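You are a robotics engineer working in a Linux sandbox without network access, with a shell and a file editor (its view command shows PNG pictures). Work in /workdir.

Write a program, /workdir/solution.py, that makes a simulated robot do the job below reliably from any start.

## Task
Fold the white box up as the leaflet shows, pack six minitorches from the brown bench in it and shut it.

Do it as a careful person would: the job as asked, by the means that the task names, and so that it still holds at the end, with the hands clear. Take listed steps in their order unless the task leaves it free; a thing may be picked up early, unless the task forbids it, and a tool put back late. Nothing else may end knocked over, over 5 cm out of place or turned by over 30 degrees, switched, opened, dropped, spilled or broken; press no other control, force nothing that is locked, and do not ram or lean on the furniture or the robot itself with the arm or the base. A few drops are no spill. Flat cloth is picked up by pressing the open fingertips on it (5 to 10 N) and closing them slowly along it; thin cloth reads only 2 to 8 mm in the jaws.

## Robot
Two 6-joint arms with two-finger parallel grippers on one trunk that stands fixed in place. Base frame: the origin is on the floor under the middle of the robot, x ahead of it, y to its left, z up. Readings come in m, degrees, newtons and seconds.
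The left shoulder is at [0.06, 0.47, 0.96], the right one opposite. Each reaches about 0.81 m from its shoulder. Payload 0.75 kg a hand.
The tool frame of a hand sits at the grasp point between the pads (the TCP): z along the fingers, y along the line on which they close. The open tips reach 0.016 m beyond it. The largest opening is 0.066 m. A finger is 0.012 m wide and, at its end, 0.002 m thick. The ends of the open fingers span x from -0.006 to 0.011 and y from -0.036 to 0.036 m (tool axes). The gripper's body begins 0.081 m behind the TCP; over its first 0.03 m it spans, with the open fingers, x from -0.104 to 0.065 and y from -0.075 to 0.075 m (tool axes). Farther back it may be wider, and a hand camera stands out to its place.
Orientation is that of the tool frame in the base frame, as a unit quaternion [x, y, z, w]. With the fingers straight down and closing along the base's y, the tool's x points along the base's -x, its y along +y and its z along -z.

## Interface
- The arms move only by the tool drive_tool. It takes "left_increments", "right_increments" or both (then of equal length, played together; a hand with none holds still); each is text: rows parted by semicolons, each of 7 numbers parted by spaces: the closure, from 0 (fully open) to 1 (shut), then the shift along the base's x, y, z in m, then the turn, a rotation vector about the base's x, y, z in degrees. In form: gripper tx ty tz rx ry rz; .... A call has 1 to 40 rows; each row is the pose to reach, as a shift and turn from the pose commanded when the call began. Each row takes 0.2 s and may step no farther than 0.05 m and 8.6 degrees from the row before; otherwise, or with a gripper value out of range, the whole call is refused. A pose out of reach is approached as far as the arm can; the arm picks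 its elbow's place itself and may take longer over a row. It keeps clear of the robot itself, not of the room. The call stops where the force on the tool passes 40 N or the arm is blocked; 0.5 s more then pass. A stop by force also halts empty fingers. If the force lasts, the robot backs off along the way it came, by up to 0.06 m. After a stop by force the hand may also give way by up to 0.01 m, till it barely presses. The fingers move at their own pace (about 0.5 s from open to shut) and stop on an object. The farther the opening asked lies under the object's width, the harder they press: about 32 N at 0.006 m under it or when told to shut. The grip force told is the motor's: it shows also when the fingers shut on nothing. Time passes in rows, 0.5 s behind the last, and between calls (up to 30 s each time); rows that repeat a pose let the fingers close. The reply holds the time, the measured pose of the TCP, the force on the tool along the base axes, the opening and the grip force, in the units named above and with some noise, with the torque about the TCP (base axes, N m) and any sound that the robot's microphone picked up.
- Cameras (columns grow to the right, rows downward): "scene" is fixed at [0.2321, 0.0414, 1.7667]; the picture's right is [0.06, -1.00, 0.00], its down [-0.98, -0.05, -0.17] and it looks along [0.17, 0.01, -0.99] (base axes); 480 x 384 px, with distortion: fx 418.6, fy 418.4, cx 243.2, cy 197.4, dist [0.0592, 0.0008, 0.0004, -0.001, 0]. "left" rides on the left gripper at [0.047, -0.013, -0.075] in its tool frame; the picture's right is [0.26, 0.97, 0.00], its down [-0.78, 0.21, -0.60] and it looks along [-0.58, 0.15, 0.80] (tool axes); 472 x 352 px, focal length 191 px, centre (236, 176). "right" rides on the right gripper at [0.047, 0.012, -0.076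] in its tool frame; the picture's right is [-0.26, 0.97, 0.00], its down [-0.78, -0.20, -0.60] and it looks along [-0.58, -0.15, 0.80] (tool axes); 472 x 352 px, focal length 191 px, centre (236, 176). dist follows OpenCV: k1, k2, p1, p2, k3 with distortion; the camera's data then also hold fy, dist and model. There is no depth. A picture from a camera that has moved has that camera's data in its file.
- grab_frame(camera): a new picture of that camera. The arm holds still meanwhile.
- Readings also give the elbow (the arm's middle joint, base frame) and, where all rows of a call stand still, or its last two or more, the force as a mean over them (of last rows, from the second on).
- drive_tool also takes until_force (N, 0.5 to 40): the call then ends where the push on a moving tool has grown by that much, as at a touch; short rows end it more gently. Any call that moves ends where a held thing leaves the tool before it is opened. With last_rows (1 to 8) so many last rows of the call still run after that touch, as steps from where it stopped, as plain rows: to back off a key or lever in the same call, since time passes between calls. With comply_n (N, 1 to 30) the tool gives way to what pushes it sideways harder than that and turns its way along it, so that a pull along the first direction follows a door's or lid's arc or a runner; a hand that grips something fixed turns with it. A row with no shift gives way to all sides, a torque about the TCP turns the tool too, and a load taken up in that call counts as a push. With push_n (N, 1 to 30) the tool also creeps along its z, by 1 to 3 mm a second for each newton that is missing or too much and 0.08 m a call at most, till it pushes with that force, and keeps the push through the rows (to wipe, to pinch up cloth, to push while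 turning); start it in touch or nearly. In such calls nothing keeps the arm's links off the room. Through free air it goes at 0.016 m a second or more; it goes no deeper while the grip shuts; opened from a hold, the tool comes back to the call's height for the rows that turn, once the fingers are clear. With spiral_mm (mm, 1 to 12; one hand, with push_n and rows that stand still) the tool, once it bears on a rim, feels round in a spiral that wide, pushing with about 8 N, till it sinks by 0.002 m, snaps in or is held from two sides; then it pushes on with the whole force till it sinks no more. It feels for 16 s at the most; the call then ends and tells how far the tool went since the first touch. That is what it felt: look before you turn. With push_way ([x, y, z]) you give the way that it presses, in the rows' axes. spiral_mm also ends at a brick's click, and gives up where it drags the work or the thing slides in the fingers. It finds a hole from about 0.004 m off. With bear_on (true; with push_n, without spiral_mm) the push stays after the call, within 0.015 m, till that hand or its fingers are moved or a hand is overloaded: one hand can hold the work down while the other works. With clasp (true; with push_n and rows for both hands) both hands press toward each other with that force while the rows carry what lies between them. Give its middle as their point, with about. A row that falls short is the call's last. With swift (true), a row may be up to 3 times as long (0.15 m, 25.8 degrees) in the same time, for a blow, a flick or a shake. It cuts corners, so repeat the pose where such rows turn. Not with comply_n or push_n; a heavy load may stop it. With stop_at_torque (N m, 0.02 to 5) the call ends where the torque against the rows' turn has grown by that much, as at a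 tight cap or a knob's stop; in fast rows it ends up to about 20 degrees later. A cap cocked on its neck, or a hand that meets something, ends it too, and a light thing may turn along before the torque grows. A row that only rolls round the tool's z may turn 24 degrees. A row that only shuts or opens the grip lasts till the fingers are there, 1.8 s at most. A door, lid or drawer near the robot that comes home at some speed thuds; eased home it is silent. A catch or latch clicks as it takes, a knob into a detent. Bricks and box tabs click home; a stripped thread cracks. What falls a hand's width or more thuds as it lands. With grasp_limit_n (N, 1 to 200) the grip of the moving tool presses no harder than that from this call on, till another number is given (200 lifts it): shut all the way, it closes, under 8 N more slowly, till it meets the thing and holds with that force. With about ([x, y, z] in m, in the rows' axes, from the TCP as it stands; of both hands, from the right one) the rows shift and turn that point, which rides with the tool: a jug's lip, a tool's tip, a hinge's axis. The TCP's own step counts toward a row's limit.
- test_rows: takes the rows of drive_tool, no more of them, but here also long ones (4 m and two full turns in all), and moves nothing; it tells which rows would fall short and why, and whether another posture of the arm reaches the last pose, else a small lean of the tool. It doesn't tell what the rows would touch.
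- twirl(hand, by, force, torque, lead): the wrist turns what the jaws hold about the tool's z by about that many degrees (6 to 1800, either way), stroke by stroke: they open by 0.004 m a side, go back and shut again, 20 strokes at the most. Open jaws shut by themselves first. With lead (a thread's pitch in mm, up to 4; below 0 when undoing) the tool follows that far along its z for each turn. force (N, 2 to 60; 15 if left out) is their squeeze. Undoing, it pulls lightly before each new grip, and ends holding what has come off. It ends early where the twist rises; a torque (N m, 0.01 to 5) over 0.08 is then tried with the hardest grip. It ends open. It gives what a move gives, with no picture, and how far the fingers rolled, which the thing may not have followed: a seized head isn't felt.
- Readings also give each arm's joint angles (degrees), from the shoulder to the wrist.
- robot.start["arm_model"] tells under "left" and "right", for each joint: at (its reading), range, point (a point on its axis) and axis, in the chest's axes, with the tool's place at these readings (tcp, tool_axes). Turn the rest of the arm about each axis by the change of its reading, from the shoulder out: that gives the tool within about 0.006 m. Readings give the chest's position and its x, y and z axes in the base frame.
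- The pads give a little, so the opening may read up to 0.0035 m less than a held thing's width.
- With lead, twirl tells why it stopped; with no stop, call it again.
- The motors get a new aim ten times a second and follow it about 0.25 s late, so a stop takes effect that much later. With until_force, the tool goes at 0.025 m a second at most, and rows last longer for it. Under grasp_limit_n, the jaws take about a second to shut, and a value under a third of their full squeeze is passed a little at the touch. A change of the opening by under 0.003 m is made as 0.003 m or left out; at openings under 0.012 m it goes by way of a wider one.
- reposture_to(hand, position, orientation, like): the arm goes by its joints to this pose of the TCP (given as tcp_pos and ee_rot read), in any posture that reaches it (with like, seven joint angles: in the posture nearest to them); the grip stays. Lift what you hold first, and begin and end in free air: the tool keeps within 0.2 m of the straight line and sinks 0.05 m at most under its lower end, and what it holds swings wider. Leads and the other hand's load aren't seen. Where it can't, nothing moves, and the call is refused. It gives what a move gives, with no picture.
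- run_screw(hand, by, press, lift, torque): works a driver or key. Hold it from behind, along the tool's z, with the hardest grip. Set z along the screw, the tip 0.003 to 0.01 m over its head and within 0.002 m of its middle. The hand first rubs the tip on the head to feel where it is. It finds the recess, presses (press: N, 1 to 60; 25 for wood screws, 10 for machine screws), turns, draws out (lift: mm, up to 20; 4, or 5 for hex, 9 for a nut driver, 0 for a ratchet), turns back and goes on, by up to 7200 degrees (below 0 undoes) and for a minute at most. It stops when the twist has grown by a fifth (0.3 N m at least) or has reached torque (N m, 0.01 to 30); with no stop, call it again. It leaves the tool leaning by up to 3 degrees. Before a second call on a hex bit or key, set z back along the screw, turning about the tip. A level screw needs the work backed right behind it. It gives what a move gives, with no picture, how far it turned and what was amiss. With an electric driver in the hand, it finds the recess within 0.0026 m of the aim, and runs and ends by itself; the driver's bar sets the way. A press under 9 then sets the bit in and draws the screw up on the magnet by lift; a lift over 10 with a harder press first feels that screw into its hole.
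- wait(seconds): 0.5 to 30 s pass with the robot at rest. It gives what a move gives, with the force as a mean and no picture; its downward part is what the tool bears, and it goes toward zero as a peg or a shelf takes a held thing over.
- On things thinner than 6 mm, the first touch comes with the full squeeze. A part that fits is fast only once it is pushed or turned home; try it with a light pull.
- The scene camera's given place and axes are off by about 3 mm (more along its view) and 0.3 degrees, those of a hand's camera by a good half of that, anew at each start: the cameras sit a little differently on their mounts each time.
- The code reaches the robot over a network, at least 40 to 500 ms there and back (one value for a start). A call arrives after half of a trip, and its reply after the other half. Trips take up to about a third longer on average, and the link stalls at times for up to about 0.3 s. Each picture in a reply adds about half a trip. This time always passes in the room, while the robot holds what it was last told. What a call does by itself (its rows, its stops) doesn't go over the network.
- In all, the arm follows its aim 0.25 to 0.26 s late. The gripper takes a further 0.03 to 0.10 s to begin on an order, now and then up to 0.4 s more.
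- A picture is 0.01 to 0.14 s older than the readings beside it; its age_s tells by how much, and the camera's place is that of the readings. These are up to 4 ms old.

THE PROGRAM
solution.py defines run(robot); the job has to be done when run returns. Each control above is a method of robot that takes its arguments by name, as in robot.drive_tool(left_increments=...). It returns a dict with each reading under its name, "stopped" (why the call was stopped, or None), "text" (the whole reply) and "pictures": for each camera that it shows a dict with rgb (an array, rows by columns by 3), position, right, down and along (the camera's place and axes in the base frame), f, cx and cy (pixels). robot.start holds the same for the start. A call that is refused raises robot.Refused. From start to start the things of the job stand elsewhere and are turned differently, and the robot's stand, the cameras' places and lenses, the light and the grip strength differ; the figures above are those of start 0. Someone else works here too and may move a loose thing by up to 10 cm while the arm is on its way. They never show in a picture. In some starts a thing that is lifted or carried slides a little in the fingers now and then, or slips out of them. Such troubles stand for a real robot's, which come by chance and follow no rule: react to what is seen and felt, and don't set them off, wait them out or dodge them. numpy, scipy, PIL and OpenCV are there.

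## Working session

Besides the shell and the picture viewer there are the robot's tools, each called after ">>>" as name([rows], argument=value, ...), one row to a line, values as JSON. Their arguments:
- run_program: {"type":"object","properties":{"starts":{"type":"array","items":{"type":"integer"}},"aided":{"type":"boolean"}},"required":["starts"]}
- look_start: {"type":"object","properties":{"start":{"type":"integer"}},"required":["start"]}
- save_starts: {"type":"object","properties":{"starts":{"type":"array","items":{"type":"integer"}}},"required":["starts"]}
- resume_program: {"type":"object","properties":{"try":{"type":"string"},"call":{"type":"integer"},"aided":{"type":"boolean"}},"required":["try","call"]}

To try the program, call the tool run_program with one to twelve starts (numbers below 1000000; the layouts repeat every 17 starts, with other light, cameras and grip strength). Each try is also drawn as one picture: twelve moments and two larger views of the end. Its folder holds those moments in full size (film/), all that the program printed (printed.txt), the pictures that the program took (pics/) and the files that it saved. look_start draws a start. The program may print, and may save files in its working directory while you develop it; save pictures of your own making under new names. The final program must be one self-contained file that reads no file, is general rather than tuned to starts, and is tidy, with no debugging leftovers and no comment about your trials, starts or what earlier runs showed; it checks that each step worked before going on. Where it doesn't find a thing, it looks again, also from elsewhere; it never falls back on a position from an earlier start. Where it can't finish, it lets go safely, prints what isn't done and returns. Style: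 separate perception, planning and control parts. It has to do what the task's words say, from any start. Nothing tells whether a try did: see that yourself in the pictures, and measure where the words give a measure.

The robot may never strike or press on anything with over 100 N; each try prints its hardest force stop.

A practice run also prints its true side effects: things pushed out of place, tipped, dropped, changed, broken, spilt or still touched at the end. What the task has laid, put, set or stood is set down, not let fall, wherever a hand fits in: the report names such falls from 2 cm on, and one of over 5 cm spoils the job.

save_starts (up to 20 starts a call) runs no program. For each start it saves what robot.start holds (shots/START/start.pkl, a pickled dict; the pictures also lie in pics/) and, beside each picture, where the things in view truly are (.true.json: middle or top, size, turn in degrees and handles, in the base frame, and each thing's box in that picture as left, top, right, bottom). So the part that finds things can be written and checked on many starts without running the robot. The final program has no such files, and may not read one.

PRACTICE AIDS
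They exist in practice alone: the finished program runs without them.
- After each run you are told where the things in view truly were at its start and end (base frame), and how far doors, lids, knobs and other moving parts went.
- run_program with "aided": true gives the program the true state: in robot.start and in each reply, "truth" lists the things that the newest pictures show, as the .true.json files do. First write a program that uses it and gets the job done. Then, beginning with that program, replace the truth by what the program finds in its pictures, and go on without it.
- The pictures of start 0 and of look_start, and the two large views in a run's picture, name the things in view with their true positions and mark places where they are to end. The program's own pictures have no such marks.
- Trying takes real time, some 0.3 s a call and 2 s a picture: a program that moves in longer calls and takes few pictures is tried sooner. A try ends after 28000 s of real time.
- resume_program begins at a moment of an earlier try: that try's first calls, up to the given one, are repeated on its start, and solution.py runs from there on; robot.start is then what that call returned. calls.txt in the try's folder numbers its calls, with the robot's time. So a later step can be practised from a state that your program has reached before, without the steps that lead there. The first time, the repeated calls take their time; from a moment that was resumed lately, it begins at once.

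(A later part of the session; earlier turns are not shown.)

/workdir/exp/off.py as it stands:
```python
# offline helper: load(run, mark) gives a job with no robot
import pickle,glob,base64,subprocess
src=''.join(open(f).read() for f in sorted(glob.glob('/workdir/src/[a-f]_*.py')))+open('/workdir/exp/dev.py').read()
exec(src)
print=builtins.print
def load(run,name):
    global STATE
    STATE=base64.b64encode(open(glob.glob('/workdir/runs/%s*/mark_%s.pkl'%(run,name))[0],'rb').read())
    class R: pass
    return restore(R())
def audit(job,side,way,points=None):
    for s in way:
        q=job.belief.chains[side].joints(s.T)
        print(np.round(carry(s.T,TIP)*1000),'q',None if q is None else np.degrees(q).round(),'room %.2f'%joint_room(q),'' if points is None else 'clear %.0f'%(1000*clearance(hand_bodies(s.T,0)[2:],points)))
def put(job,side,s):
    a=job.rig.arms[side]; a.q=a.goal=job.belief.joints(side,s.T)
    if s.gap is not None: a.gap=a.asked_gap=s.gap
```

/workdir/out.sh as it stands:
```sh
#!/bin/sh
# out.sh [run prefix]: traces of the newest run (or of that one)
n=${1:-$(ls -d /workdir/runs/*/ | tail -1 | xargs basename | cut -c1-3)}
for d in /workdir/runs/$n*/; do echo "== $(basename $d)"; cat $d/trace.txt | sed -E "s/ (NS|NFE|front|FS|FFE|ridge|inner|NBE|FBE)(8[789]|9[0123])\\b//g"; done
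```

>>> run_program(starts=[0,3,9,16], aided=true)

```text
start 0: the program ran to its end; ended at 362 s after 138 calls; force stops 0; side effects: none; picture: runs/058_start0/film.png
truly, at the start (base frame, m): white box middle [0.453, 0.084, 0.741], turned 4.0 degrees; minitorch middle [0.413, -0.22, 0.749], turned 10.0 degrees; white box inside top [0.453, 0.086, 0.743], turned 4.0 degrees; minitorch middle [0.619, -0.194, 0.749], turned 16.0 degrees; minitorch middle [0.356, -0.164, 0.749], turned -7.0 degrees; minitorch middle [0.314, -0.24, 0.749], turned 4.0 degrees; minitorch middle [0.605, -0.136, 0.749], turned -3.0 degrees; minitorch middle [0.457, -0.165, 0.749], turned -4.0 degrees; white box left side middle [0.328, 0.075, 0.741], turned to 0.0 degrees (shut 90.0, open 0.0); white box left back ear middle [0.32, 0.184, 0.741], turned to 0.0 degrees (shut 90.0, open 0.0); white box left front ear middle [0.336, -0.038, 0.741], turned to -0.0 degrees (shut 90.0, open 0.0); white box back wall middle [0.445, 0.194, 0.741], turned to -0.0 degrees (shut 90.0, open 0.0); white box front wall middle [0.462, -0.026, 0.741], turned to -0.0 degrees (shut 90.0, open 0.0); white box left lid wing middle [0.321, 0.294, 0.741], turned to 0.0 degrees (shut 90.0, open 0.0); white box wall top middle [0.464, -0.054, 0.741], turned to -0.0 degrees (shut 90.0, open 0.0); white box inner wall middle [0.466, -0.081, 0.741], turned to -0.0 degrees (shut 90.0, open 0.0)
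truly, at the end (base frame, m): white box middle [0.38, 0.232, 0.742], turned 1.0 degrees; minitorch middle [0.413, -0.22, 0.749], turned 10.0 degrees; white box inside top [0.38, 0.233, 0.743], turned 1.0 degrees; minitorch middle [0.619, -0.194, 0.749], turned 16.0 degrees; minitorch middle [0.356, -0.164, 0.749], turned -7.0 degrees; minitorch middle [0.314, -0.24, 0.749], turned 4.0 degrees; minitorch middle [0.605, -0.136, 0.749], turned -3.0 degrees; minitorch middle [0.457, -0.165, 0.749], turned -4.0 degrees; white box left side middle [0.269, 0.23, 0.764], turned to 66.0 degrees (shut 90.0, open 0.0); white box left front ear middle [0.27, 0.118, 0.764], turned to -0.0 degrees (shut 90.0, open 0.0); white box left back ear middle [0.292, 0.313, 0.775], turned to 91.9 degrees (shut 90.0, open 0.0); white box front wall middle [0.382, 0.121, 0.742], turned to -0.7 degrees (shut 90.0, open 0.0); white box right front ear middle [0.466, 0.144, 0.775], turned to 77.7 degrees (shut 90.0, open 0.0); white box wall top middle [0.382, 0.094, 0.742], turned to 0.1 degrees (shut 90.0, open 0.0); white box inner wall middle [0.382, 0.067, 0.741], turned to 0.4 degrees (shut 90.0, open 0.0); white box right back ear middle [0.465, 0.315, 0.774], turned to 92.1 degrees (shut 90.0, open 0.0)
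truly, parts that move: white box left side turns from 90 (shut) to 0 (open) degrees: 0 at the start, 0 to 116.3 on the way, 66 at the end; white box left back ear turns from 90 (shut) to 0 (open) degrees: 0 at the start, 0 to 161 on the way, 91.9 at the end; white box left front ear turns from 90 (shut) to 0 (open) degrees: -0 at the start, -0 to -0 on the way, -0 at the end; white box back wall turns from 90 (shut) to 0 (open) degrees: -0 at the start, -0.4 to 0.3 on the way, -0.1 at the end; white box front wall turns from 90 (shut) to 0 (open) degrees: -0 at the start, -1 to 0.7 on the way, -0.7 at the end; white box left lid wing turns from 90 (shut) to 0 (open) degrees: 0 at the start, 0 to 0.2 on the way, 0.2 at the end; white box wall top turns from 90 (shut) to 0 (open) degrees: -0 at the start, -0.2 to 0.1 on the way, 0.1 at the end; white box inner wall turns from 90 (shut) to 0 (open) degrees: -0 at the start, -0 to 0.7 on the way, 0.4 at the end
A mishap (fold in the near front ear): the box is not where it was.
A mishap (fold in the near front ear): the box is not where it was.
A mishap (fold in the near front ear): the box is not where it was.
A mishap (fold in the near front ear): the box is not where it was.
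TROUBLE it did not work in 4 tries

start 3: the program ran to its end; ended at 651 s after 237 calls; force stops 0; side effects: none; picture: runs/058_start3/film.png
truly, at the start (base frame, m): white box middle [0.459, 0.229, 0.741], turned 20.0 degrees; minitorch middle [0.586, 0.016, 0.749], turned 21.0 degrees; white box inside top [0.458, 0.231, 0.743], turned 20.0 degrees; minitorch middle [0.451, -0.039, 0.749], turned -2.0 degrees; minitorch middle [0.349, -0.066, 0.749], turned -33.0 degrees; minitorch middle [0.308, 0.018, 0.749], turned 11.0 degrees; minitorch middle [0.435, -0.143, 0.749], turned 19.0 degrees; minitorch middle [0.593, -0.092, 0.749], turned 11.0 degrees; white box left front ear middle [0.38, 0.08, 0.741], turned to -0.0 degrees (shut 90.0, open 0.0); white box left side middle [0.341, 0.186, 0.741], turned to 0.0 degrees (shut 90.0, open 0.0); white box inner wall middle [0.516, 0.075, 0.741], turned to -0.0 degrees (shut 90.0, open 0.0); white box wall top middle [0.507, 0.1, 0.741], turned to -0.0 degrees (shut 90.0, open 0.0); white box left back ear middle [0.303, 0.289, 0.741], turned to 0.0 degrees (shut 90.0, open 0.0); white box front wall middle [0.498, 0.126, 0.741], turned to -0.0 degrees (shut 90.0, open 0.0); white box back wall middle [0.421, 0.333, 0.741], turned to -0.0 degrees (shut 90.0, open 0.0); white box left lid wing middle [0.274, 0.395, 0.741], turned to 0.0 degrees (shut 90.0, open 0.0)
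truly, at the end (base frame, m): white box middle [0.339, 0.12, 0.741], turned 3.0 degrees; minitorch middle [0.332, -0.159, 0.749], turned 0.0 degrees; white box inside top [0.338, 0.122, 0.743], turned 3.0 degrees; minitorch middle [0.451, -0.039, 0.749], turned -2.0 degrees; minitorch middle [0.349, -0.066, 0.749], turned -33.0 degrees; minitorch middle [0.435, -0.143, 0.749], turned 19.0 degrees; minitorch middle [0.593, -0.092, 0.749], turned 11.0 degrees; minitorch middle [0.586, 0.016, 0.749], turned 21.0 degrees; white box lid middle [0.328, 0.314, 0.815], turned to 0.8 degrees (shut 90.0, open 0.0); white box left lid wing middle [0.213, 0.31, 0.817], turned to 1.1 degrees (shut 90.0, open 0.0); white box lid flap middle [0.324, 0.396, 0.873], turned to 1.4 degrees (shut 90.0, open 0.0); white box left back ear middle [0.259, 0.199, 0.766], turned to 90.7 degrees (shut 90.0, open 0.0); white box back wall middle [0.333, 0.227, 0.755], turned to 33.9 degrees (shut 90.0, open 0.0); white box left side middle [0.237, 0.115, 0.766], turned to 89.0 degrees (shut 90.0, open 0.0); white box right lid wing middle [0.444, 0.322, 0.817], turned to 0.3 degrees (shut 90.0, open 0.0); white box right back ear middle [0.409, 0.207, 0.766], turned to 90.9 degrees (shut 90.0, open 0.0)
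truly, parts that move: white box left front ear turns from 90 (shut) to 0 (open) degrees: -0 at the start, -1 to 138.9 on the way, 89.6 at the end; white box left side turns from 90 (shut) to 0 (open) degrees: 0 at the start, 0 to 117 on the way, 89 at the end; white box inner wall turns from 90 (shut) to 0 (open) degrees: -0 at the start, -0 to 108.9 on the way, 93 at the end; white box wall top turns from 90 (shut) to 0 (open) degrees: -0 at the start, -0.2 to 97 on the way, 86.1 at the end; white box left back ear turns from 90 (shut) to 0 (open) degrees: 0 at the start, 0 to 160.6 on the way, 90.7 at the end; white box front wall turns from 90 (shut) to 0 (open) degrees: -0 at the start, -1.6 to 91.6 on the way, 89.4 at the end; white box back wall turns from 90 (shut) to 0 (open) degrees: -0 at the start, -0.2 to 35.1 on the way, 33.9 at the end; white box left lid wing turns from 90 (shut) to 0 (open) degrees: 0 at the start, 0 to 1.2 on the way, 1.1 at the end
A mishap (fold in the near front ear): the box is not where it was.
A mishap (fold in the far wing): the box is not where it was.
A mishap (fold in the far wing): the box is not where it was.
A mishap (fold in the far wing): the box is not where it was.
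A mishap (fold in the far wing): the box is not where it was.
TROUBLE it did not work in 4 tries

start 9: the program ran to its end; ended at 663 s after 233 calls; force stops 0; side effects: none; picture: runs/058_start9/film.png
truly, at the start (base frame, m): white box middle [0.363, 0.215, 0.741], turned 1.0 degrees; minitorch middle [0.407, -0.172, 0.749], turned 22.0 degrees; white box inside top [0.363, 0.217, 0.743], turned 1.0 degrees; minitorch middle [0.414, -0.083, 0.749], turned 14.0 degrees; minitorch middle [0.29, -0.018, 0.749], turned 13.0 degrees; minitorch middle [0.515, -0.169, 0.749], turned 2.0 degrees; minitorch middle [0.303, -0.121, 0.749], turned -11.0 degrees; minitorch middle [0.53, -0.027, 0.749], turned 30.0 degrees; white box front wall middle [0.365, 0.104, 0.741], turned to -0.0 degrees (shut 90.0, open 0.0); white box wall top middle [0.365, 0.077, 0.741], turned to -0.0 degrees (shut 90.0, open 0.0); white box inner wall middle [0.365, 0.05, 0.741], turned to -0.0 degrees (shut 90.0, open 0.0); white box left front ear middle [0.239, 0.101, 0.741], turned to -0.0 degrees (shut 90.0, open 0.0); white box left side middle [0.237, 0.213, 0.741], turned to 0.0 degrees (shut 90.0, open 0.0); white box right front ear middle [0.49, 0.104, 0.741], turned to -0.0 degrees (shut 90.0, open 0.0); white box right side middle [0.489, 0.217, 0.741], turned to 0.0 degrees (shut 90.0, open 0.0); white box back wall middle [0.361, 0.326, 0.741], turned to -0.0 degrees (shut 90.0, open 0.0)
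truly, at the end (base frame, m): white box middle [0.337, 0.121, 0.741], turned 3.0 degrees; minitorch middle [0.308, -0.058, 0.749], turned -1.0 degrees; white box inside top [0.337, 0.123, 0.743], turned 3.0 degrees; minitorch middle [0.414, -0.083, 0.749], turned 14.0 degrees; minitorch middle [0.515, -0.169, 0.749], turned 2.0 degrees; minitorch middle [0.303, -0.121, 0.749], turned -11.0 degrees; minitorch middle [0.53, -0.027, 0.749], turned 30.0 degrees; minitorch middle [0.407, -0.172, 0.749], turned 22.0 degrees; white box lid middle [0.328, 0.313, 0.816], turned to 1.5 degrees (shut 90.0, open 0.0); white box lid flap middle [0.324, 0.395, 0.876], turned to 1.4 degrees (shut 90.0, open 0.0); white box left lid wing middle [0.212, 0.31, 0.819], turned to 1.2 degrees (shut 90.0, open 0.0); white box left back ear middle [0.258, 0.2, 0.766], turned to 90.5 degrees (shut 90.0, open 0.0); white box back wall middle [0.332, 0.228, 0.755], turned to 34.4 degrees (shut 90.0, open 0.0); white box left side middle [0.235, 0.116, 0.766], turned to 89.0 degrees (shut 90.0, open 0.0); white box right lid wing middle [0.443, 0.322, 0.818], turned to 0.3 degrees (shut 90.0, open 0.0); white box right back ear middle [0.408, 0.207, 0.766], turned to 91.1 degrees (shut 90.0, open 0.0)
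truly, parts that move: white box front wall turns from 90 (shut) to 0 (open) degrees: -0 at the start, -1.2 to 91.5 on the way, 89.4 at the end; white box wall top turns from 90 (shut) to 0 (open) degrees: -0 at the start, -0.2 to 97.6 on the way, 86.2 at the end; white box inner wall turns from 90 (shut) to 0 (open) degrees: -0 at the start, -0 to 107.3 on the way, 92.9 at the end; white box left front ear turns from 90 (shut) to 0 (open) degrees: -0 at the start, -0.4 to 139.8 on the way, 89.6 at the end; white box left side turns from 90 (shut) to 0 (open) degrees: 0 at the start, 0 to 117 on the way, 89 at the end; white box right front ear turns from 90 (shut) to 0 (open) degrees: -0 at the start, -0 to 140.3 on the way, 89.6 at the end; white box right side turns from 90 (shut) to 0 (open) degrees: 0 at the start, 0 to 117.7 on the way, 89.2 at the end; white box back wall turns from 90 (shut) to 0 (open) degrees: -0 at the start, -0.2 to 35.3 on the way, 34.4 at the end
A mishap (fold in the far wing): the box is not where it was.
A mishap (fold in the far wing): the box is not where it was.
A mishap (fold in the far wing): the box is not where it was.
A mishap (fold in the far wing): the box is not where it was.
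TROUBLE it did not work in 4 tries

start 16: the program ran to its end; ended at 397 s after 160 calls; force stops 0; side effects: none; picture: runs/058_start16/film.png
truly, at the start (base frame, m): white box middle [0.416, 0.111, 0.741], turned 17.0 degrees; minitorch middle [0.628, -0.206, 0.749], turned 0.0 degrees; white box inside top [0.415, 0.113, 0.743], turned 17.0 degrees; minitorch middle [0.319, -0.118, 0.749], turned 9.0 degrees; minitorch middle [0.555, -0.134, 0.749], turned 0.0 degrees; minitorch middle [0.324, -0.195, 0.749], turned 7.0 degrees; minitorch middle [0.45, -0.134, 0.749], turned -11.0 degrees; minitorch middle [0.469, -0.214, 0.749], turned -2.0 degrees; white box left side middle [0.296, 0.074, 0.741], turned to 0.0 degrees (shut 90.0, open 0.0); white box left front ear middle [0.329, -0.033, 0.741], turned to -0.0 degrees (shut 90.0, open 0.0); white box left back ear middle [0.263, 0.179, 0.741], turned to 0.0 degrees (shut 90.0, open 0.0); white box front wall middle [0.448, 0.005, 0.741], turned to -0.0 degrees (shut 90.0, open 0.0); white box wall top middle [0.456, -0.021, 0.741], turned to -0.0 degrees (shut 90.0, open 0.0); white box inner wall middle [0.464, -0.047, 0.741], turned to -0.0 degrees (shut 90.0, open 0.0); white box back wall middle [0.383, 0.217, 0.741], turned to -0.0 degrees (shut 90.0, open 0.0); white box left lid wing middle [0.241, 0.287, 0.741], turned to 0.0 degrees (shut 90.0, open 0.0)
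truly, at the end (base frame, m): white box middle [0.384, 0.231, 0.742], turned 0.0 degrees; minitorch middle [0.628, -0.206, 0.749], turned 0.0 degrees; white box inside top [0.384, 0.233, 0.743], turned 0.0 degrees; minitorch middle [0.319, -0.118, 0.749], turned 9.0 degrees; minitorch middle [0.555, -0.134, 0.749], turned 0.0 degrees; minitorch middle [0.324, -0.195, 0.749], turned 7.0 degrees; minitorch middle [0.45, -0.134, 0.749], turned -11.0 degrees; minitorch middle [0.469, -0.214, 0.749], turned -2.0 degrees; white box left side middle [0.274, 0.231, 0.764], turned to 69.8 degrees (shut 90.0, open 0.0); white box left front ear middle [0.274, 0.118, 0.764], turned to 0.1 degrees (shut 90.0, open 0.0); white box left back ear middle [0.299, 0.313, 0.773], turned to 91.6 degrees (shut 90.0, open 0.0); white box front wall middle [0.384, 0.12, 0.742], turned to -0.4 degrees (shut 90.0, open 0.0); white box right front ear middle [0.467, 0.142, 0.774], turned to 77.7 degrees (shut 90.0, open 0.0); white box wall top middle [0.384, 0.093, 0.742], turned to -0.0 degrees (shut 90.0, open 0.0); white box right back ear middle [0.468, 0.314, 0.773], turned to 91.7 degrees (shut 90.0, open 0.0); white box inner wall middle [0.384, 0.066, 0.741], turned to 0.3 degrees (shut 90.0, open 0.0)
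truly, parts that move: white box left side turns from 90 (shut) to 0 (open) degrees: 0 at the start, 0 to 122.4 on the way, 69.8 at the end; white box left front ear turns from 90 (shut) to 0 (open) degrees: -0 at the start, -0 to 0.1 on the way, 0.1 at the end; white box left back ear turns from 90 (shut) to 0 (open) degrees: 0 at the start, 0 to 159.5 on the way, 91.6 at the end; white box front wall turns from 90 (shut) to 0 (open) degrees: -0 at the start, -1.3 to 0.8 on the way, -0.4 at the end; white box wall top turns from 90 (shut) to 0 (open) degrees: -0 at the start, -0.2 to 0.3 on the way, -0 at the end; white box inner wall turns from 90 (shut) to 0 (open) degrees: -0 at the start, -0 to 0.9 on the way, 0.3 at the end; white box back wall turns from 90 (shut) to 0 (open) degrees: -0 at the start, -0.3 to 0.2 on the way, -0 at the end; white box left lid wing turns from 90 (shut) to 0 (open) degrees: 0 at the start, 0 to 0 on the way, 0 at the end
A mishap (fold in the near front ear): the box is not where it was.
A mishap (fold in the near front ear): the box is not where it was.
A mishap (fold in the near front ear): the box is not where it was.
A mishap (fold in the near front ear): the box is not where it was.
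TROUBLE it did not work in 4 tries
```

```bash
cd /workdir; ./out.sh 058_start3 | cut -c1-190 | grep -v "^MARK" | head -130; cat exp/ovl.py
```

```text
== 058_start3
  see#3 scene ok 0.97 x0  d(-6 0 -0) 
  see#5 right ok 0.97 x4  d(-0 0 0) 
  see#8 left ok 0.96 x2  d(0 0 0) 
STEP 0 make room for the box 17s
#16 35s gripped (0, 1) 0 False r[-217 -148    4] e[-2  0 -2] g27.4/33 F4 | 459 229 741 y20 t0 
#17 37s carried r[-255 -321   33] e[0 0 1] g27.4/33 F-5 | 459 229 741 y20 t0 
#19 41s laid r[-256 -322    4] e[-1 -1  0] g36.6/0 F3 | 459 229 741 y20 t0 
  see#24 left ok 0.98 x0  d(0 0 0) 
STEP 1 fold up the side walls 50s
  see#26 left ok 0.93 x1  d(-1 1 0) 
#29 60s pinched l[-128    0    2] e[-7  0  0] g47.4/10 F29 | 459 230 741 y20 t0 
#30 67s stroke l[-121    0   19] e[-6  0  0] g45.4/7 F24 | 459 229 741 y20 t0 NS45
  see#33 left ok 0.91 x1 [np.float64(0.91), np.float64(0.91), np.float64(0.91), np.float64(0.9)] d(0 -0 -0) NS24/22
#35 76s pinched l[-121    4    3] e[-2  4  0] g48.5/9 F28 | 465 232 741 y21 t0 NS23
#36 83s stroke l[-113    3   18] e[-2  3 -1] g43.3/7 F26 | 465 231 741 y21 t0 NS68
  see#39 left ok 0.91 x17 [np.float64(0.9), np.float64(0.91), np.float64(0.9), np.float64(0.9)] d(-0 1 -0) NS38/36
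#42 93s pinched l[-113    3    4] e[2 3 0] g35.8/5 F26 | 471 232 741 y22 t0 NS50
#43 95s closed l[-101    0    5] e[1 0 2] g2.0/33 F0 | 473 229 742 y21 t1
#44 101s overbent l[-101    0    4] e[ 0  0 -1] g2.4/21 F7 | 473 228 742 y21 t0 NS117
  see#48 left ok 0.96 x1  d(-1 2 0) NS69/66
  see#50 left ok 0.91 x1  d(-1 2 0) NS69
#55 122s pinched l[123   1   1] e[2 1 0] g53.7/8 F12 | 386 227 741 y0 t0 
#56 128s stroke l[113   2  19] e[ 1  2 -2] g48.8/7 F28 | 385 227 741 y1 t0 NS66 FS48
  see#59 left ok 0.90 x16 [np.float64(0.88), np.float64(0.86), np.float64(0.88), np.float64(0.9)] d(-1 3 0) NS69 FS27/24
#63 139s pinched l[118   1   3] e[0 1 0] g51.6/8 F13 | 379 229 741 y0 t0 FS25
#64 146s stroke l[111   1  17] e[ 0  1 -3] g42.6/8 F26 | 379 229 741 y0 t0 NS66 FS70
  see#67 left ok 0.91 x5 [np.float64(0.89), np.float64(0.71), np.float64(0.91), np.float64(0.89)] d(-1 2 0) NS69 FS41/38
#71 158s pinched l[112   2   2] e[-3  2 -1] g37.4/6 F17 | 371 231 741 y0 t0 FS52
#72 165s stroke l[101   0   5] e[-10   0 -11] g5.4/1 F23 | 374 231 741 y0 t0 NS66 FS125
  see#75 left ok 0.87 x4 [np.float64(0.24), np.float64(0.29), np.float64(0.86), np.float64(0.87)] d(-0 1 0) NS69 FS73/70
#79 176s pinched l[99  1  2] e[-5  1 -1] g12.0/1 F14 | 364 235 741 y-1 t0 NS66 FS83
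#80 178s closed l[99  1  3] e[-3  1  0] g2.0/21 F0 | 361 235 741 y-1 t0 NS66
#81 184s overbent l[99  2  4] e[-1  2 -2] g2.4/22 F7 | 363 235 741 y1 t0 NS66 FS118
  see#85 left ok 0.95 x2  d(-0 0 -0) NS69/65 FS72/70
  see#86 left ok 0.94 x2  d(-0 0 -0) NS68/65 FS72/70
STEP 2 fold in the far back ear 192s
  see#88 right ok 0.86 x1  d(-0 -0 -0) NS69/65 FS72/70
#89 201s held r[ -60 -173    5] e[ 0 -1  0] g0.0/25 F18 | 384 230 742 y0 t0 NS65 FS70
  see#91 left ok 0.97 x1  d(-0 0 -0) NS69 FS72/70
#92 210s took far back ear l[102 124  32] e[1 1 2] g2.0/21 F-0 r[ -60 -173    5] e[ 0 -1  0] g0.0/25 F18 | 384 230 742 y0 t0
#94 220s bent l[89 44 32] e[-2 -1  2] g2.4/22 F4 r[ -60 -173    5] e[ 0 -1  0] g0.0/25 F18 | 384 230 742 y0 t0 FBE161
  see#99 left ok 0.93 x2  d(-0 1 -0) NS68/65 FS72 FBE94/92
STEP 3 fold in the far front ear 235s
  see#101 right ok 0.89 x0  d(-0 0 -0) NS68/65 FS72/70 FBE94
#102 243s held r[ -62 -173    5] e[-2 -1  0] g0.0/26 F15 | 384 230 742 y0 t0 NS65 FS70
  see#104 left ok 0.81 x3  d(-0 1 -0) NS68/65 FS72/70 FBE94/92
#105 252s took far front ear l[ 102 -112   28] e[1 2 3] g2.1/21 F-0 r[ -62 -173    5] e[-2 -1  0] g0.0/25 F17 | 385 230 742 y0 t0 NS65
#106 260s bent l[ 83 -61  28] e[ 1 -2  3] g2.1/20 F2 r[ -62 -173    5] e[-2 -1  0] g0.0/26 F16 | 384 231 742 y0 t0 NS65 FFE140
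  see#111 left ok 0.93 x1  d(-1 0 0) NS68/65 FS72 FFE77/78 FBE94/92
STEP 4 fold in the near back ear 274s
  see#113 right ok 0.72 x1  d(-1 1 0) NS68/65 FS72/70 FFE77/78 FBE95/92
#114 282s held r[  65 -174    6] e[ 0 -2  0] g0.0/26 F16 | 383 232 742 y0 t0 NS65 FS70 FFE78
  see#116 left ok 0.69 x0  d(-1 1 0) NS68/65 FS72 FFE77/78 FBE95
#117 291s took near back ear l[-101  124   30] e[0 1 0] g2.0/20 F2 r[  65 -174    6] e[ 0 -2  0] g0.0/26 F16 | 383 232 742 y0 t0 FFE78
#119 302s bent l[-88  44  31] e[ 3 -1  2] g2.7/23 F-6 r[  65 -174    6] e[ 0 -2  0] g0.0/26 F16 | 384 232 743 y0 t0 NS86 NBE161 FFE78
  see#124 left ok 0.92 x1  d(-0 1 1) NS68/66/92 FS72 FFE77/78 FBE95/92
STEP 5 fold in the near front ear 315s
  see#126 right BAD 0.57 x0  d(-0 1 1) NS68/66 FS72/70 FFE77/78 FBE95/92
  see#126 right BAD 0.59 x0  d(-0 1 1) NS68/66 FS72/70 FFE77/78 FBE95/92
  see#127 right BAD 0.57 x0  d(-0 1 1) NS68/66 FS72/70 FFE77/78 FBE95/92
  see#127 right BAD 0.57 x0  d(-0 1 1) NS68/66 FS72/70 FFE77/78 FBE95/92
A mishap (fold in the near front ear): the box is not where it was.
  see#130 left ok 0.92 x0  d(-0 1 0) NS69/66/92 FS72 FFE77/78 FBE95/92
  see#132 right BAD 0.59 x1  d(-0 1 0) NS69/66 FS72/70 FFE77/78 FBE95/92
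  see#132 right ok 0.62 x0  d(1 -1 -0) NS69/66 FS72/70 FFE77/78 FBE95/92
#133 338s held r[  63 -173    5] e[-2 -1  0] g0.0/25 F17 | 383 232 742 y0 t0 NS66 FS70 FFE78
  see#135 left ok 0.72 x2  d(1 0 -0) NS69/66/92 FS72/70 FFE78/78 FBE95
#136 346s took near front ear l[-102 -115   26] e[-1 -1  1] g2.1/20 F1 r[  63 -173    6] e[-1 -1  0] g0.0/26 F17 | 383 232 742 y0 t0 FS70 FFE78
#137 355s bent l[-82 -60  27] e[-1 -1  1] g2.0/20 F-4 r[  63 -173    5] e[-1 -1  0] g0.0/25 F16 | 383 232 742 y0 t0 NFE139 FS70 FFE78
  see#142 left ok 0.91 x0  d(0 0 0) NS69/67 NFE78/77/91 FS72 FFE78/78 FBE95/92
STEP 6 make room for the box 368s
  see#146 left ok 0.91 x1  d(0 0 0) NS69/67 NFE78/77/91 FS72 FFE77/78 FBE95/92
STEP 7 fold up the front wall and roll it 375s
  see#148 left ok 0.83 x2  d(-0 0 0) NS69 NFE78/91 FS72/70 FFE77/78 FBE95/92
#149 383s side held l[103  37  16] e[1 2 2] g2.1/19 F0 | 384 233 742 y0 t0 FFE78
#151 390s lifted l[82 35 89] e[1 0 0] g2.1/19 F-3 r[  21 -204   22] e[-1  1  0] g0.0/26 F4 | 375 230 783 y1 t19 NFE77 FFE78
#154 398s raised l[101  35  16] e[ 2 -1  2] g1.9/33 F19 r[  29 -150   58] e[-2  2  2] g0.0/26 F-7 | 337 117 743 y-1 t1 NFE77 inner7 ridge8 front39 FFE86
#155 404s swept l[100  35  15] e[ 1 -1  1] g1.9/33 F17 r[-12 -71  50] e[-7  1  4] g51.4/0 F12 | 335 119 741 y-2 t0 NFE133 inner13 ridge71 FFE116
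#157 415s dithered l[100  35  15] e[ 1 -1  1] g1.9/33 F18 r[ -8 -72  51] e[-3  0  0] g48.8/0 F-4 | 335 119 741 y-2 t0 inner7 ridge85 front84
#158 417s astride l[100  35  15] e[ 1 -1  1] g1.9/33 F18 r[ -7 -71  29] e[-1  1  2] g43.0/0 F6 | 335 119 741 y-2 t0 inner26 ridge97
   #159 SAYS ['stopped in row 6 (right hand): the held thing left the tool; the commanded pose is now the measured one']
#161 423s pinched l[100  35  15] e[ 0 -1  1] g1.9/33 F18 r[ -5 -84   9] e[0 0 2] g10.5/23 F-5 | 335 119 742 y-2 t0 inner108 ridge70
#163 430s slid l[100  35  15] e[ 0 -1  1] g1.9/33 F18 r[ -5 -87   5] e[ 1 -3 -5] g9.1/12 F23 | 335 117 741 y-1 t0 inner103 ridge78
   #165 SAYS ['heard: click, click']
#165 437s slid l[100  35  15] e[ 0 -1  1] g1.9/33 F17 r[ -4 -86   5] e[ 1 -3 -4] g9.0/12 F22 | 335 117 741 y-1 t0 inner99 ridge82
  see#176 left ok 0.91 x1  d(-1 1 -0)/90/89/89/90/91/90 FBE95/91
STEP 8 raise the back wall and the lid 464s
  see#178 right ok 0.97 x2  d(-1 -0 -0)/91 FBE95
#179 475s front held r[-10 -82  15] e[0 1 1] g8.3/33 F3 | 335 117 742 y0 t0
#181 479s tipped l[  1 322 153] e[ 1 -1  1] g63.7/0 F4 r[-11 -87  16] e[-1 -1  1] g8.3/33 F-4 | 334 113 761 y0 t13
#184 489s up l[  0  15 220] e[ 0  3 -1] g29.9/0 F-2 r[ -7 -88  15] e[ 3 -5  1] g8.3/32 F12 | 339 112 743 y-1 t1 lid15
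  see#189 left ok 0.91 x4 [np.float64(0.9), np.float64(0.89), np.float64(0.91)] d(-3 -1 -1) back35/35 lid2/1/91 FBE95/91
STEP 9 fold in the far wing 502s
  see#191 right ok 1.00 x4  d(-2 -0 -1) back35/91 FBE95
#192 513s front held r[-11 -83  14] e[-1  1  0] g8.3/33 F2 | 337 114 742 y0 t0
  see#195 left BAD 0.10 x41  d(-2 1 0) back35 FBE95
  see#195 left BAD 0.25 x5  d(-2 1 0) back35 FBE95
  see#196 left BAD 0.23 x4  d(-2 1 0) back35 FBE95
  see#196 left BAD 0.30 x3  d(-2 1 0) back35 FBE95
A mishap (fold in the far wing): the box is not where it was.
  see#201 left ok 0.83 x0  d(-2 0 -0) back35/34/91 FBE95/91
  see#203 right ok 1.00 x0  d(-2 -0 -0) back35/91 FBE95
#204 550s front held r[-11 -82  16] e[-1  1  2] g8.3/33 F3 | 338 123 742 y3 t0
  see#207 left BAD 0.20 x31  d(-3 -3 0) back35 FBE95
  see#207 left BAD 0.29 x2  d(-3 -3 0) back35 FBE95
  see#208 left BAD 0.30 x3  d(-3 -3 0) back35 FBE95
  see#208 left BAD 0.34 x1  d(-3 -3 0) back35 FBE95
A mishap (fold in the far wing): the box is not where it was.
  see#213 left ok 0.87 x0  d(-3 -1 0) back36/34/91 FBE95/91
  see#215 right ok 1.00 x0  d(-3 -1 0) back36/91 FBE95
#216 588s front held r[ -9 -82  15] e[1 1 1] g8.3/33 F3 | 338 122 742 y3 t0
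  see#219 left BAD 0.28 x21  d(-3 -1 0) back36 FBE95
  see#219 left BAD 0.36 x2  d(-3 -1 0) back36 FBE95
  see#220 left BAD 0.32 x2  d(-3 -1 0) back36 FBE95
  see#220 left BAD 0.00 x14  d(-3 -1 0) back36 FBE95
A mishap (fold in the far wing): the box is not where it was.
  see#225 left ok 0.84 x0  d(-3 -0 0) back36/34/91 FBE95/91
  see#227 right ok 0.97 x0  d(-3 -0 0) back36/91 FBE95
#228 625s front held r[-10 -84  17] e[ 0 -1  3] g8.3/33 F3 | 339 121 742 y3 t0 inner94
  see#231 left BAD 0.32 x18  d(-4 -1 0) back36 FBE95
  see#231 left BAD 0.35 x1  d(-4 -1 0) back36 FBE95
  see#232 left BAD 0.34 x2  d(-4 -1 0) back36 FBE95
  see#232 left BAD 0.35 x1  d(-4 -1 0) back36 FBE95
A mishap (fold in the far wing): the box is not where it was.
  see#237 left ok 0.84 x0  d(-3 -0 -0) back36/34/91 FBE95/91
TROUBLE it did not work in 4 tries
exec(open('/workdir/exp/off.py').read())
import sys
def overlay(run,cam,idx,zoom=3,crop=None):
    log=pickle.load(open(glob.glob('/workdir/runs/%s*/log.pkl'%run)[0],'rb'))
    items=[(log[i-1][2]['pictures'][cam],l[2]) for i,l in enumerate(log) if l[0]=='note' and l[2][0]=='belief' and l[2][1]==cam]
    st=pickle.load(open('/workdir/shots/0/start.pkl','rb')); out=[]
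    for i in idx:
        pic,(_,_,x,cov,q,gaps,mounts)=items[i]
        B=Belief({h:Chain(h,st) for h in HANDS}); B.x,B.cov,B.mounts=x.copy(),cov.copy(),mounts
        v=View(cam,pic); share=B.observe(v,q,gaps); c=B.camera(v,q)
        scr=[b for b in B.screens(q,gaps) if b[0].distance(carry(inverse(b[1]),c[:3,3]))>0]
        _,_,px,nm=box_outline(v,c,B.frames(),scr); f=v.steps(px,nm,3,lambda c:c[...,2],card_on_bench)
        im=cv2.resize(np.uint8(v.rgb[...,::-1]),None,fx=zoom,fy=zoom,interpolation=cv2.INTER_CUBIC)
        for p,g in zip(px,f): cv2.circle(im,tuple(np.int32(p*zoom)),1,(0,0,255) if np.isnan(g) else (0,200,0) if abs(g)<0.8 else (255,0,0),-1)
        if cam=='scene':
            m=np.int32(px.mean(0)*zoom); im=cv2.copyMakeBorder(im,300,300,300,300,0)[m[1]+300-75*zoom:m[1]+300+75*zoom,m[0]+300-100*zoom:m[0]+300+100*zoom]
        cv2.putText(im,'%.2f'%share,(5,20),0,0.7,(0,255,255),2); out.append(im)
    return out
if __name__=='__main__':
    o=overlay(sys.argv[1],sys.argv[2],[int(a) for a in sys.argv[3:]],3 if sys.argv[2]=='scene' else 1)
    while len(o)%2: o.append(o[0]*0)
    cv2.imwrite('/workdir/v/a.png',np.vstack([np.hstack(o[k:k+2]) for k in range(0,len(o),2)]))
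```

```bash
cd /workdir && ls && wc -l src/* && cat mk.sh && cat out.sh && ls runs | tail -12
```

```text
__pycache__
exp
mk.sh
mont.py
out.sh
pics
runs
shots
solution.py
src
src_old1
start0
v
  340 src/a_geom.py
  445 src/b_see.py
  333 src/c_plan.py
  204 src/d_ctl.py
  723 src/e_job.py
 2045 total
#!/bin/sh
# mk.sh first last [run-prefix]  (steps first..last-1; from that run's mark) ; or mk.sh eN run mark
cd /workdir; cat src/[a-f]_*.py exp/dev.py > solution.py
case $1 in e*) cat exp/$1.py >> solution.py; R=$2; M=$3;; *) echo "def main(robot): steps(robot,$1,$2)" >> solution.py; R=$3; M=$1;; esac
if [ -n "$R" ]; then f=$(ls runs/$R*/mark_$M.pkl); echo "STATE='$(base64 -w0 $f)'" >> solution.py; grep "MARK $M " $(dirname $f)/trace.txt; echo $f; else echo "STATE=None" >> solution.py; fi
python3 -m py_compile solution.py
#!/bin/sh
# out.sh [run prefix]: traces of the newest run (or of that one)
n=${1:-$(ls -d /workdir/runs/*/ | tail -1 | xargs basename | cut -c1-3)}
for d in /workdir/runs/$n*/; do echo "== $(basename $d)"; cat $d/trace.txt | sed -E "s/ (NS|NFE|front|FS|FFE|ridge|inner|NBE|FBE)(8[789]|9[0123])\\b//g"; done
049_start0
050_start0
051_start0
052_start0
053_start0
054_start0
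055_start0
056_start0
058_start0
058_start16
058_start3
058_start9
```

```bash
cd /workdir && cat src/a_geom.py
```

```text
import functools
import itertools
import re

import cv2
import numpy as np
from scipy.ndimage import map_coordinates
from scipy.spatial import ConvexHull
from scipy.spatial.transform import Rotation

MM = 0.001
HANDS = ("left", "right")
BENCH = 0.74
UP = np.array([0.0, 0.0, 1.0])


class Trouble(Exception):
    """A step that could not be brought about."""


def other_hand(side):
    return HANDS[1 - HANDS.index(side)]


# ======================================================================================
# Geometry (poses are 4 x 4 matrices, in metres)
# ======================================================================================

def unit(v):
    v = np.asarray(v, float)
    return v / np.linalg.norm(v)


def cross(a, b):
    return np.array([a[1] * b[2] - a[2] * b[1], a[2] * b[0] - a[0] * b[2], a[0] * b[1] - a[1] * b[0]])


def spin(rotvec):
    return cv2.Rodrigues(np.asarray(rotvec, float))[0]


def turn(axis, degrees):
    return spin(unit(axis) * np.radians(degrees))


def rotvec(R):
    return Rotation.from_matrix(R).as_rotvec()


def pose(p=(0, 0, 0), R=None):
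    T = np.eye(4)
    T[:3, 3] = p
    if R is not None:
        T[:3, :3] = R
    return T


def inverse(T):
    return pose(-T[:3, :3].T @ T[:3, 3], T[:3, :3].T)


def carry(T, points):
    return np.asarray(points, float) @ T[:3, :3].T + T[:3, 3]


def nudge(six):
    """The pose of a small shift (first three) and turn (last three)."""
    return pose(six[:3], spin(six[3:]))


def blend(A, B, share):
    R = spin(rotvec(B[:3, :3] @ A[:3, :3].T) * share) @ A[:3, :3]
    return pose(A[:3, 3] + share * (B[:3, 3] - A[:3, 3]), R)


def axes(z, y):
    """Tool axes from the way the fingers point and, roughly, the line they close on."""
    z = unit(z)
    y = unit(np.asarray(y, float) - z * np.dot(y, z))
    return np.column_stack([cross(y, z), y, z])


def angle_between(A, B):
    return np.degrees(np.arccos(np.clip((np.trace(B[:3, :3] @ A[:3, :3].T) - 1) / 2, -1, 1)))


def sin(degrees):
    return np.sin(np.radians(degrees))


def cos(degrees):
    return np.cos(np.radians(degrees))


def wrap(radians):
    return (radians + np.pi) % (2 * np.pi) - np.pi


class Solid:
    """A convex body, kept as its corners and the planes that bound it."""

    def __init__(self, corners):
        self.corners = np.asarray(corners, float)
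        hull = ConvexHull(self.corners)
        self.planes = np.unique(hull.equations.round(7), axis=0)
        self.edges = {tuple(sorted(set(hull.simplices[i]) & set(hull.simplices[j])))
                      for i, around in enumerate(hull.neighbors) for j in around
                      if hull.equations[i, :3] @ hull.equations[j, :3] < 0.999}

    @functools.cache
    def skin(self, spacing):
        """Points along its edges."""
        ends = [self.corners[list(edge)] for edge in self.edges]
        return np.concatenate([np.linspace(a, b, int(np.linalg.norm(b - a) / spacing) + 2) for a, b in ends])

    def hit(self, origins, rays):
        """How far each ray goes till it enters; infinite where it passes by."""
        slope = np.atleast_2d(rays) @ self.planes[:, :3].T
        slope[np.abs(slope) < 1e-9] = 1e-9
        reach = -(origins @ self.planes[:, :3].T + self.planes[:, 3]) / slope
        enter = np.where(slope < 0, reach, -np.inf).max(1)
        leave = np.where(slope > 0, reach, np.inf).min(1)
        return np.where((enter < leave) & (leave > 0), enter, np.inf)

    def distance(self, points):
        """A lower bound of the distance to each point; below zero inside."""
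        return (points @ self.planes[:, :3].T + self.planes[:, 3]).max(-1)


# ======================================================================================
# Model of the arms
# ======================================================================================

JOINT_LOW = np.radians([-175, -104, 2, -175, -105, -175])
JOINT_HIGH = np.radians([175, 70, 178, 175, 126, 175])


def _about_y(a):
    c, s = np.cos(a), np.sin(a)
    return np.array([[c, 0, s], [0, 1, 0], [-s, 0, c]])


def _about_z(a):
    c, s = np.cos(a), np.sin(a)
    return np.array([[c, -s, 0], [s, c, 0], [0, 0, 1]])


class Chain:
    """Kinematics of one arm: shoulder, elbow and a spherical wrist."""

    UPPER = np.array([0.0598, 0.0, 0.3])
    FORE, HAND = 0.2996, 0.1997

    def __init__(self, side, start):
        self.sign = -1.0 if side == "left" else 1.0
        self.shoulder = np.array(start["arm_model"][side]["point"][1]) + np.array(start["chest position"])

    def links(self, q):
        """The tool's pose, the elbow, the wrist and the six joint axes."""
        upper = _about_z(self.sign * q[0]) @ _about_y(q[1])
        fore = upper @ _about_y(q[2])
        pitch = fore @ _about_z(self.sign * q[3]) @ _about_y(q[4])
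        elbow = self.shoulder + upper @ self.UPPER
        wrist = elbow + fore[:, 2] * self.FORE
        tool = pose(wrist + pitch[:, 2] * self.HAND, pitch @ _about_z(self.sign * q[5]))
        lines = np.array([self.sign * UP, upper[:, 1], upper[:, 1], self.sign * fore[:, 2], pitch[:, 1],
                          self.sign * pitch[:, 2]])
        return tool, elbow, wrist, lines

    def tool(self, q):
        return self.links(q)[0]

    def jacobian(self, q):
        tool, elbow, wrist, lines = self.links(q)
        pivots = np.array([self.shoulder, self.shoulder, elbow, wrist, wrist, wrist])
        return np.vstack([np.cross(lines, tool[:3, 3] - pivots).T, lines.T])

    def levers(self, q):
        """For each joint, the lever arms of weights at the elbow, the wrist and the tool."""
        tool, elbow, wrist, lines = self.links(q)
        pivots = np.array([self.shoulder, self.shoulder, elbow, wrist, wrist, wrist])
        out = np.array([-np.cross(lines, p - pivots)[:, 2] for p in (elbow, wrist, tool[:3, 3])]).T
        out[2:, 0] = 0
        return out

    def joints(self, T):
        """Joint angles for a pose, with the elbow up and the wrist bent down; None if too far."""
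        w = T[:3, 3] - T[:3, 2] * self.HAND - self.shoulder
        span, upper, offset = np.linalg.norm(w), np.linalg.norm(self.UPPER), np.arctan2(self.UPPER[0], self.UPPER[2])
        if not 0.08 < span < upper + self.FORE - 1e-4:
            return None
        swing = np.arctan2(w[1], w[0])
        lift = np.arctan2(np.hypot(w[0], w[1]), w[2]) - offset
        lift -= np.arccos((upper ** 2 + span ** 2 - self.FORE ** 2) / (2 * upper * span))
        bend = np.pi + offset - np.arccos((upper ** 2 + self.FORE ** 2 - span ** 2) / (2 * upper * self.FORE))
        M = (_about_z(swing) @ _about_y(lift + bend)).T @ T[:3, :3]
        return np.array([self.sign * swing, lift, bend, self.sign * np.arctan2(M[1, 2], M[0, 2]),
                         np.arccos(np.clip(M[2, 2], -1, 1)), self.sign * np.arctan2(M[2, 1], -M[2, 0])])


def joint_room(q):
    """How far joint angles are from their limits, the stretched arm and the straight wrist (radians); below zero if too near."""
    if q is None:
        return -1.0
    return min((q - JOINT_LOW - 0.05).min(), (JOINT_HIGH - 0.02 - q).min(), (q[2] - 0.35) / 3, q[4] - 0.1)


def read_pose(reply, side):
    return pose(reply[side + "_tcp_pos"], Rotation.from_quat(reply[side + "_ee_rot"]).as_matrix())


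def read_joints(chain, reply, side):
    """The joint angles of a reply, sharpened by the finer reading of the tool's pose."""
    q = np.radians(np.delete(reply[side + "_joint angles"], 2))
    tool, read = chain.tool(q), read_pose(reply, side)
    weight = 1 / np.array([0.1 * MM] * 3 + [0.0007] * 3)
    misfit = np.r_[read[:3, 3] - tool[:3, 3], rotvec(read[:3, :3] @ tool[:3, :3].T)] * weight
    J = chain.jacobian(q) * weight[:, None]
    return q + np.linalg.solve(J.T @ J + np.eye(6) / 0.0005 ** 2, J.T @ misfit)


OPEN_GAP = 0.066
FINGER = np.array([(x, y, z) for z, xs, ys in ((16, (-2.6, 7.4), (0.2, 2.2)), (-36, (-21, 19), (5, 23)),
                                               (-55, (-27, 30), (7, 26)), (-81, (-20, 26), (7, 26)))
                   for x in xs for y in ys]) * MM
TIP = np.array([2.4, 0, 16]) * MM


def finger_corners(gap, sign):
    return (FINGER + [0, gap / 2, 0]) * [1, sign, 1]


def _block(xs, ys, zs):
    return Solid(np.array([(x, y, z) for x in xs for y in ys for z in zs]) * MM)


FINGERS = {sign: Solid(finger_corners(0, sign)) for sign in (1, -1)}
RAIL = _block((-26, 30), (-77, 77), (-112, -79))
MOTOR = _block((-30, 30), (-30, 30), (-215, -112))
BULGE = _block((-106, -30), (-25, 25), (-150, -92))
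CAMERA = _block((40, 68), (-28, 28), (-105, -72))
FOREARM = _block((-28, 28), (-28, 28), (-20, 320))


TRUNK_FRONT, TRUNK_TOP = 0.171, 0.866


def hand_bodies(tool, gap):
    fingers = [(FINGERS[sign], tool @ pose([0, sign * gap / 2, 0])) for sign in (1, -1)]
    return fingers + [(solid, tool) for solid in (RAIL, MOTOR, BULGE, CAMERA)]


def arm_bodies(chain, q, tool, gap):
    _, elbow, wrist, lines = chain.links(q)
    return hand_bodies(tool, gap) + [(FOREARM, pose(elbow, axes(wrist - elbow, lines[2]))),
                                     (FOREARM, pose(chain.shoulder, axes(elbow - chain.shoulder, lines[2])))]


# ======================================================================================
# Model of the box (its frame: the middle of the floor at bench level, x across the floor's
# long side and away from the robot, y toward the lid)
# ======================================================================================

CARD = 2.7 * MM


class Panel:
    def __init__(self, parent, hinge, outward, outline):
        self.parent = parent
        self.hinge = np.array([hinge[0] * MM, hinge[1] * MM, CARD / 2])
        self.outward = np.array([*outward, 0.0])
        self.axis = cross(self.outward, UP)
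        self.outline = np.array(outline) * MM
        self.solid = Solid([(*p, z) for p in self.outline for z in (0, CARD)])
        points, along = [], []
        for a, b in zip(self.outline, np.roll(self.outline, -1, 0)):
            count = int(np.linalg.norm(b - a) / (4.5 * MM))
            for k in range(count if count > 1 else 0):
                for z in (0, CARD):
                    points.append([*(a + (b - a) * (k + 0.75) / (count + 0.5)), z])
                    along.append([*unit(b - a), 0])
        self.rim, self.rim_along = np.array(points), np.array(along)

    def fold(self, degrees):
        R = turn(self.axis, degrees)
        return pose(self.hinge - R @ self.hinge, R)


def _panels():
    def across(*half):
        return list(half) + [(-x, y) for x, y in half[::-1]]

    panels = {
        "floor": Panel(None, (0, 0), (0, 1), across((101.5, -86.5), (101.5, 86.5))),
        "front": Panel("floor", (0, -86.5), (0, -1), across((102.5, -134.7), (102.5, -86.5))),
        "ridge": Panel("front", (0, -134.7), (0, -1), across((99, -141.4), (99, -134.7))),
        "inner": Panel("ridge", (0, -141.4), (0, -1), across((96, -189), (99, -141.4))),
        "back": Panel("floor", (0, 86.5), (0, 1), across((101.5, 86.5), (101.5, 134.7))),
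        "lid": Panel("back", (0, 134.7), (0, 1), across((97.5, 134.7), (97.5, 298))),
        "flap": Panel("lid", (0, 298), (0, 1), across((92, 298), (80, 336))),
    }
    for name, s in (("near", -1), ("far", 1)):
        def sided(*outline):
            return [(s * x, y) for x, y in outline]

        panels[name + " side"] = Panel("floor", (s * 101.5, 0), (s, 0),
                                       sided((101.5, -83), (149.6, -83), (149.6, 83), (101.5, 83)))
        panels[name + " front ear"] = Panel(name + " side", (0, -83), (0, -1),
                                            sided((104, -83), (148, -83), (148, -124), (138, -144), (104, -144)))
        panels[name + " back ear"] = Panel(name + " side", (0, 83), (0, 1),
                                           sided((104, 83), (147, 83), (147, 119), (138, 137.5), (104, 137.5)))
        panels[name + " wing"] = Panel("lid", (s * 97.3, 0), (s, 0),
                                       sided((97.3, 290.5), (137, 275), (137, 182), (127.5, 163), (114, 147),
                                             (97.3, 138.5)))
    return panels


PANELS = _panels()
CREASES = [name for name in PANELS if name != "floor"]
SLOTS = [np.array([(s * 38, -81, 1.35), (s * 74, -81, 1.35)]) * MM for s in (-1, 1)]


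def unfold(angles, base=np.eye(4)):
    """Where each panel of the flat blank is carried by the given crease angles (degrees)."""
    frames = {"floor": base}
    for name in CREASES:
        frames[name] = frames[PANELS[name].parent] @ PANELS[name].fold(angles.get(name, 0.0))
    return frames


TORCH = Solid(np.array([(sx * x, sy * y, z) for x, y, z in ((37, 11, 3), (33, 15, 3), (37, 11, 16), (33, 15, 16), (33, 11, 0), (33, 11, 19))
                        for sx in (1, -1) for sy in (1, -1)]) * MM)


def lying(x, y, yaw, level=BENCH):
    return pose([x, y, level], _about_z(yaw))


def heading(T):
    return np.arctan2(T[1, 0], T[0, 0])
```

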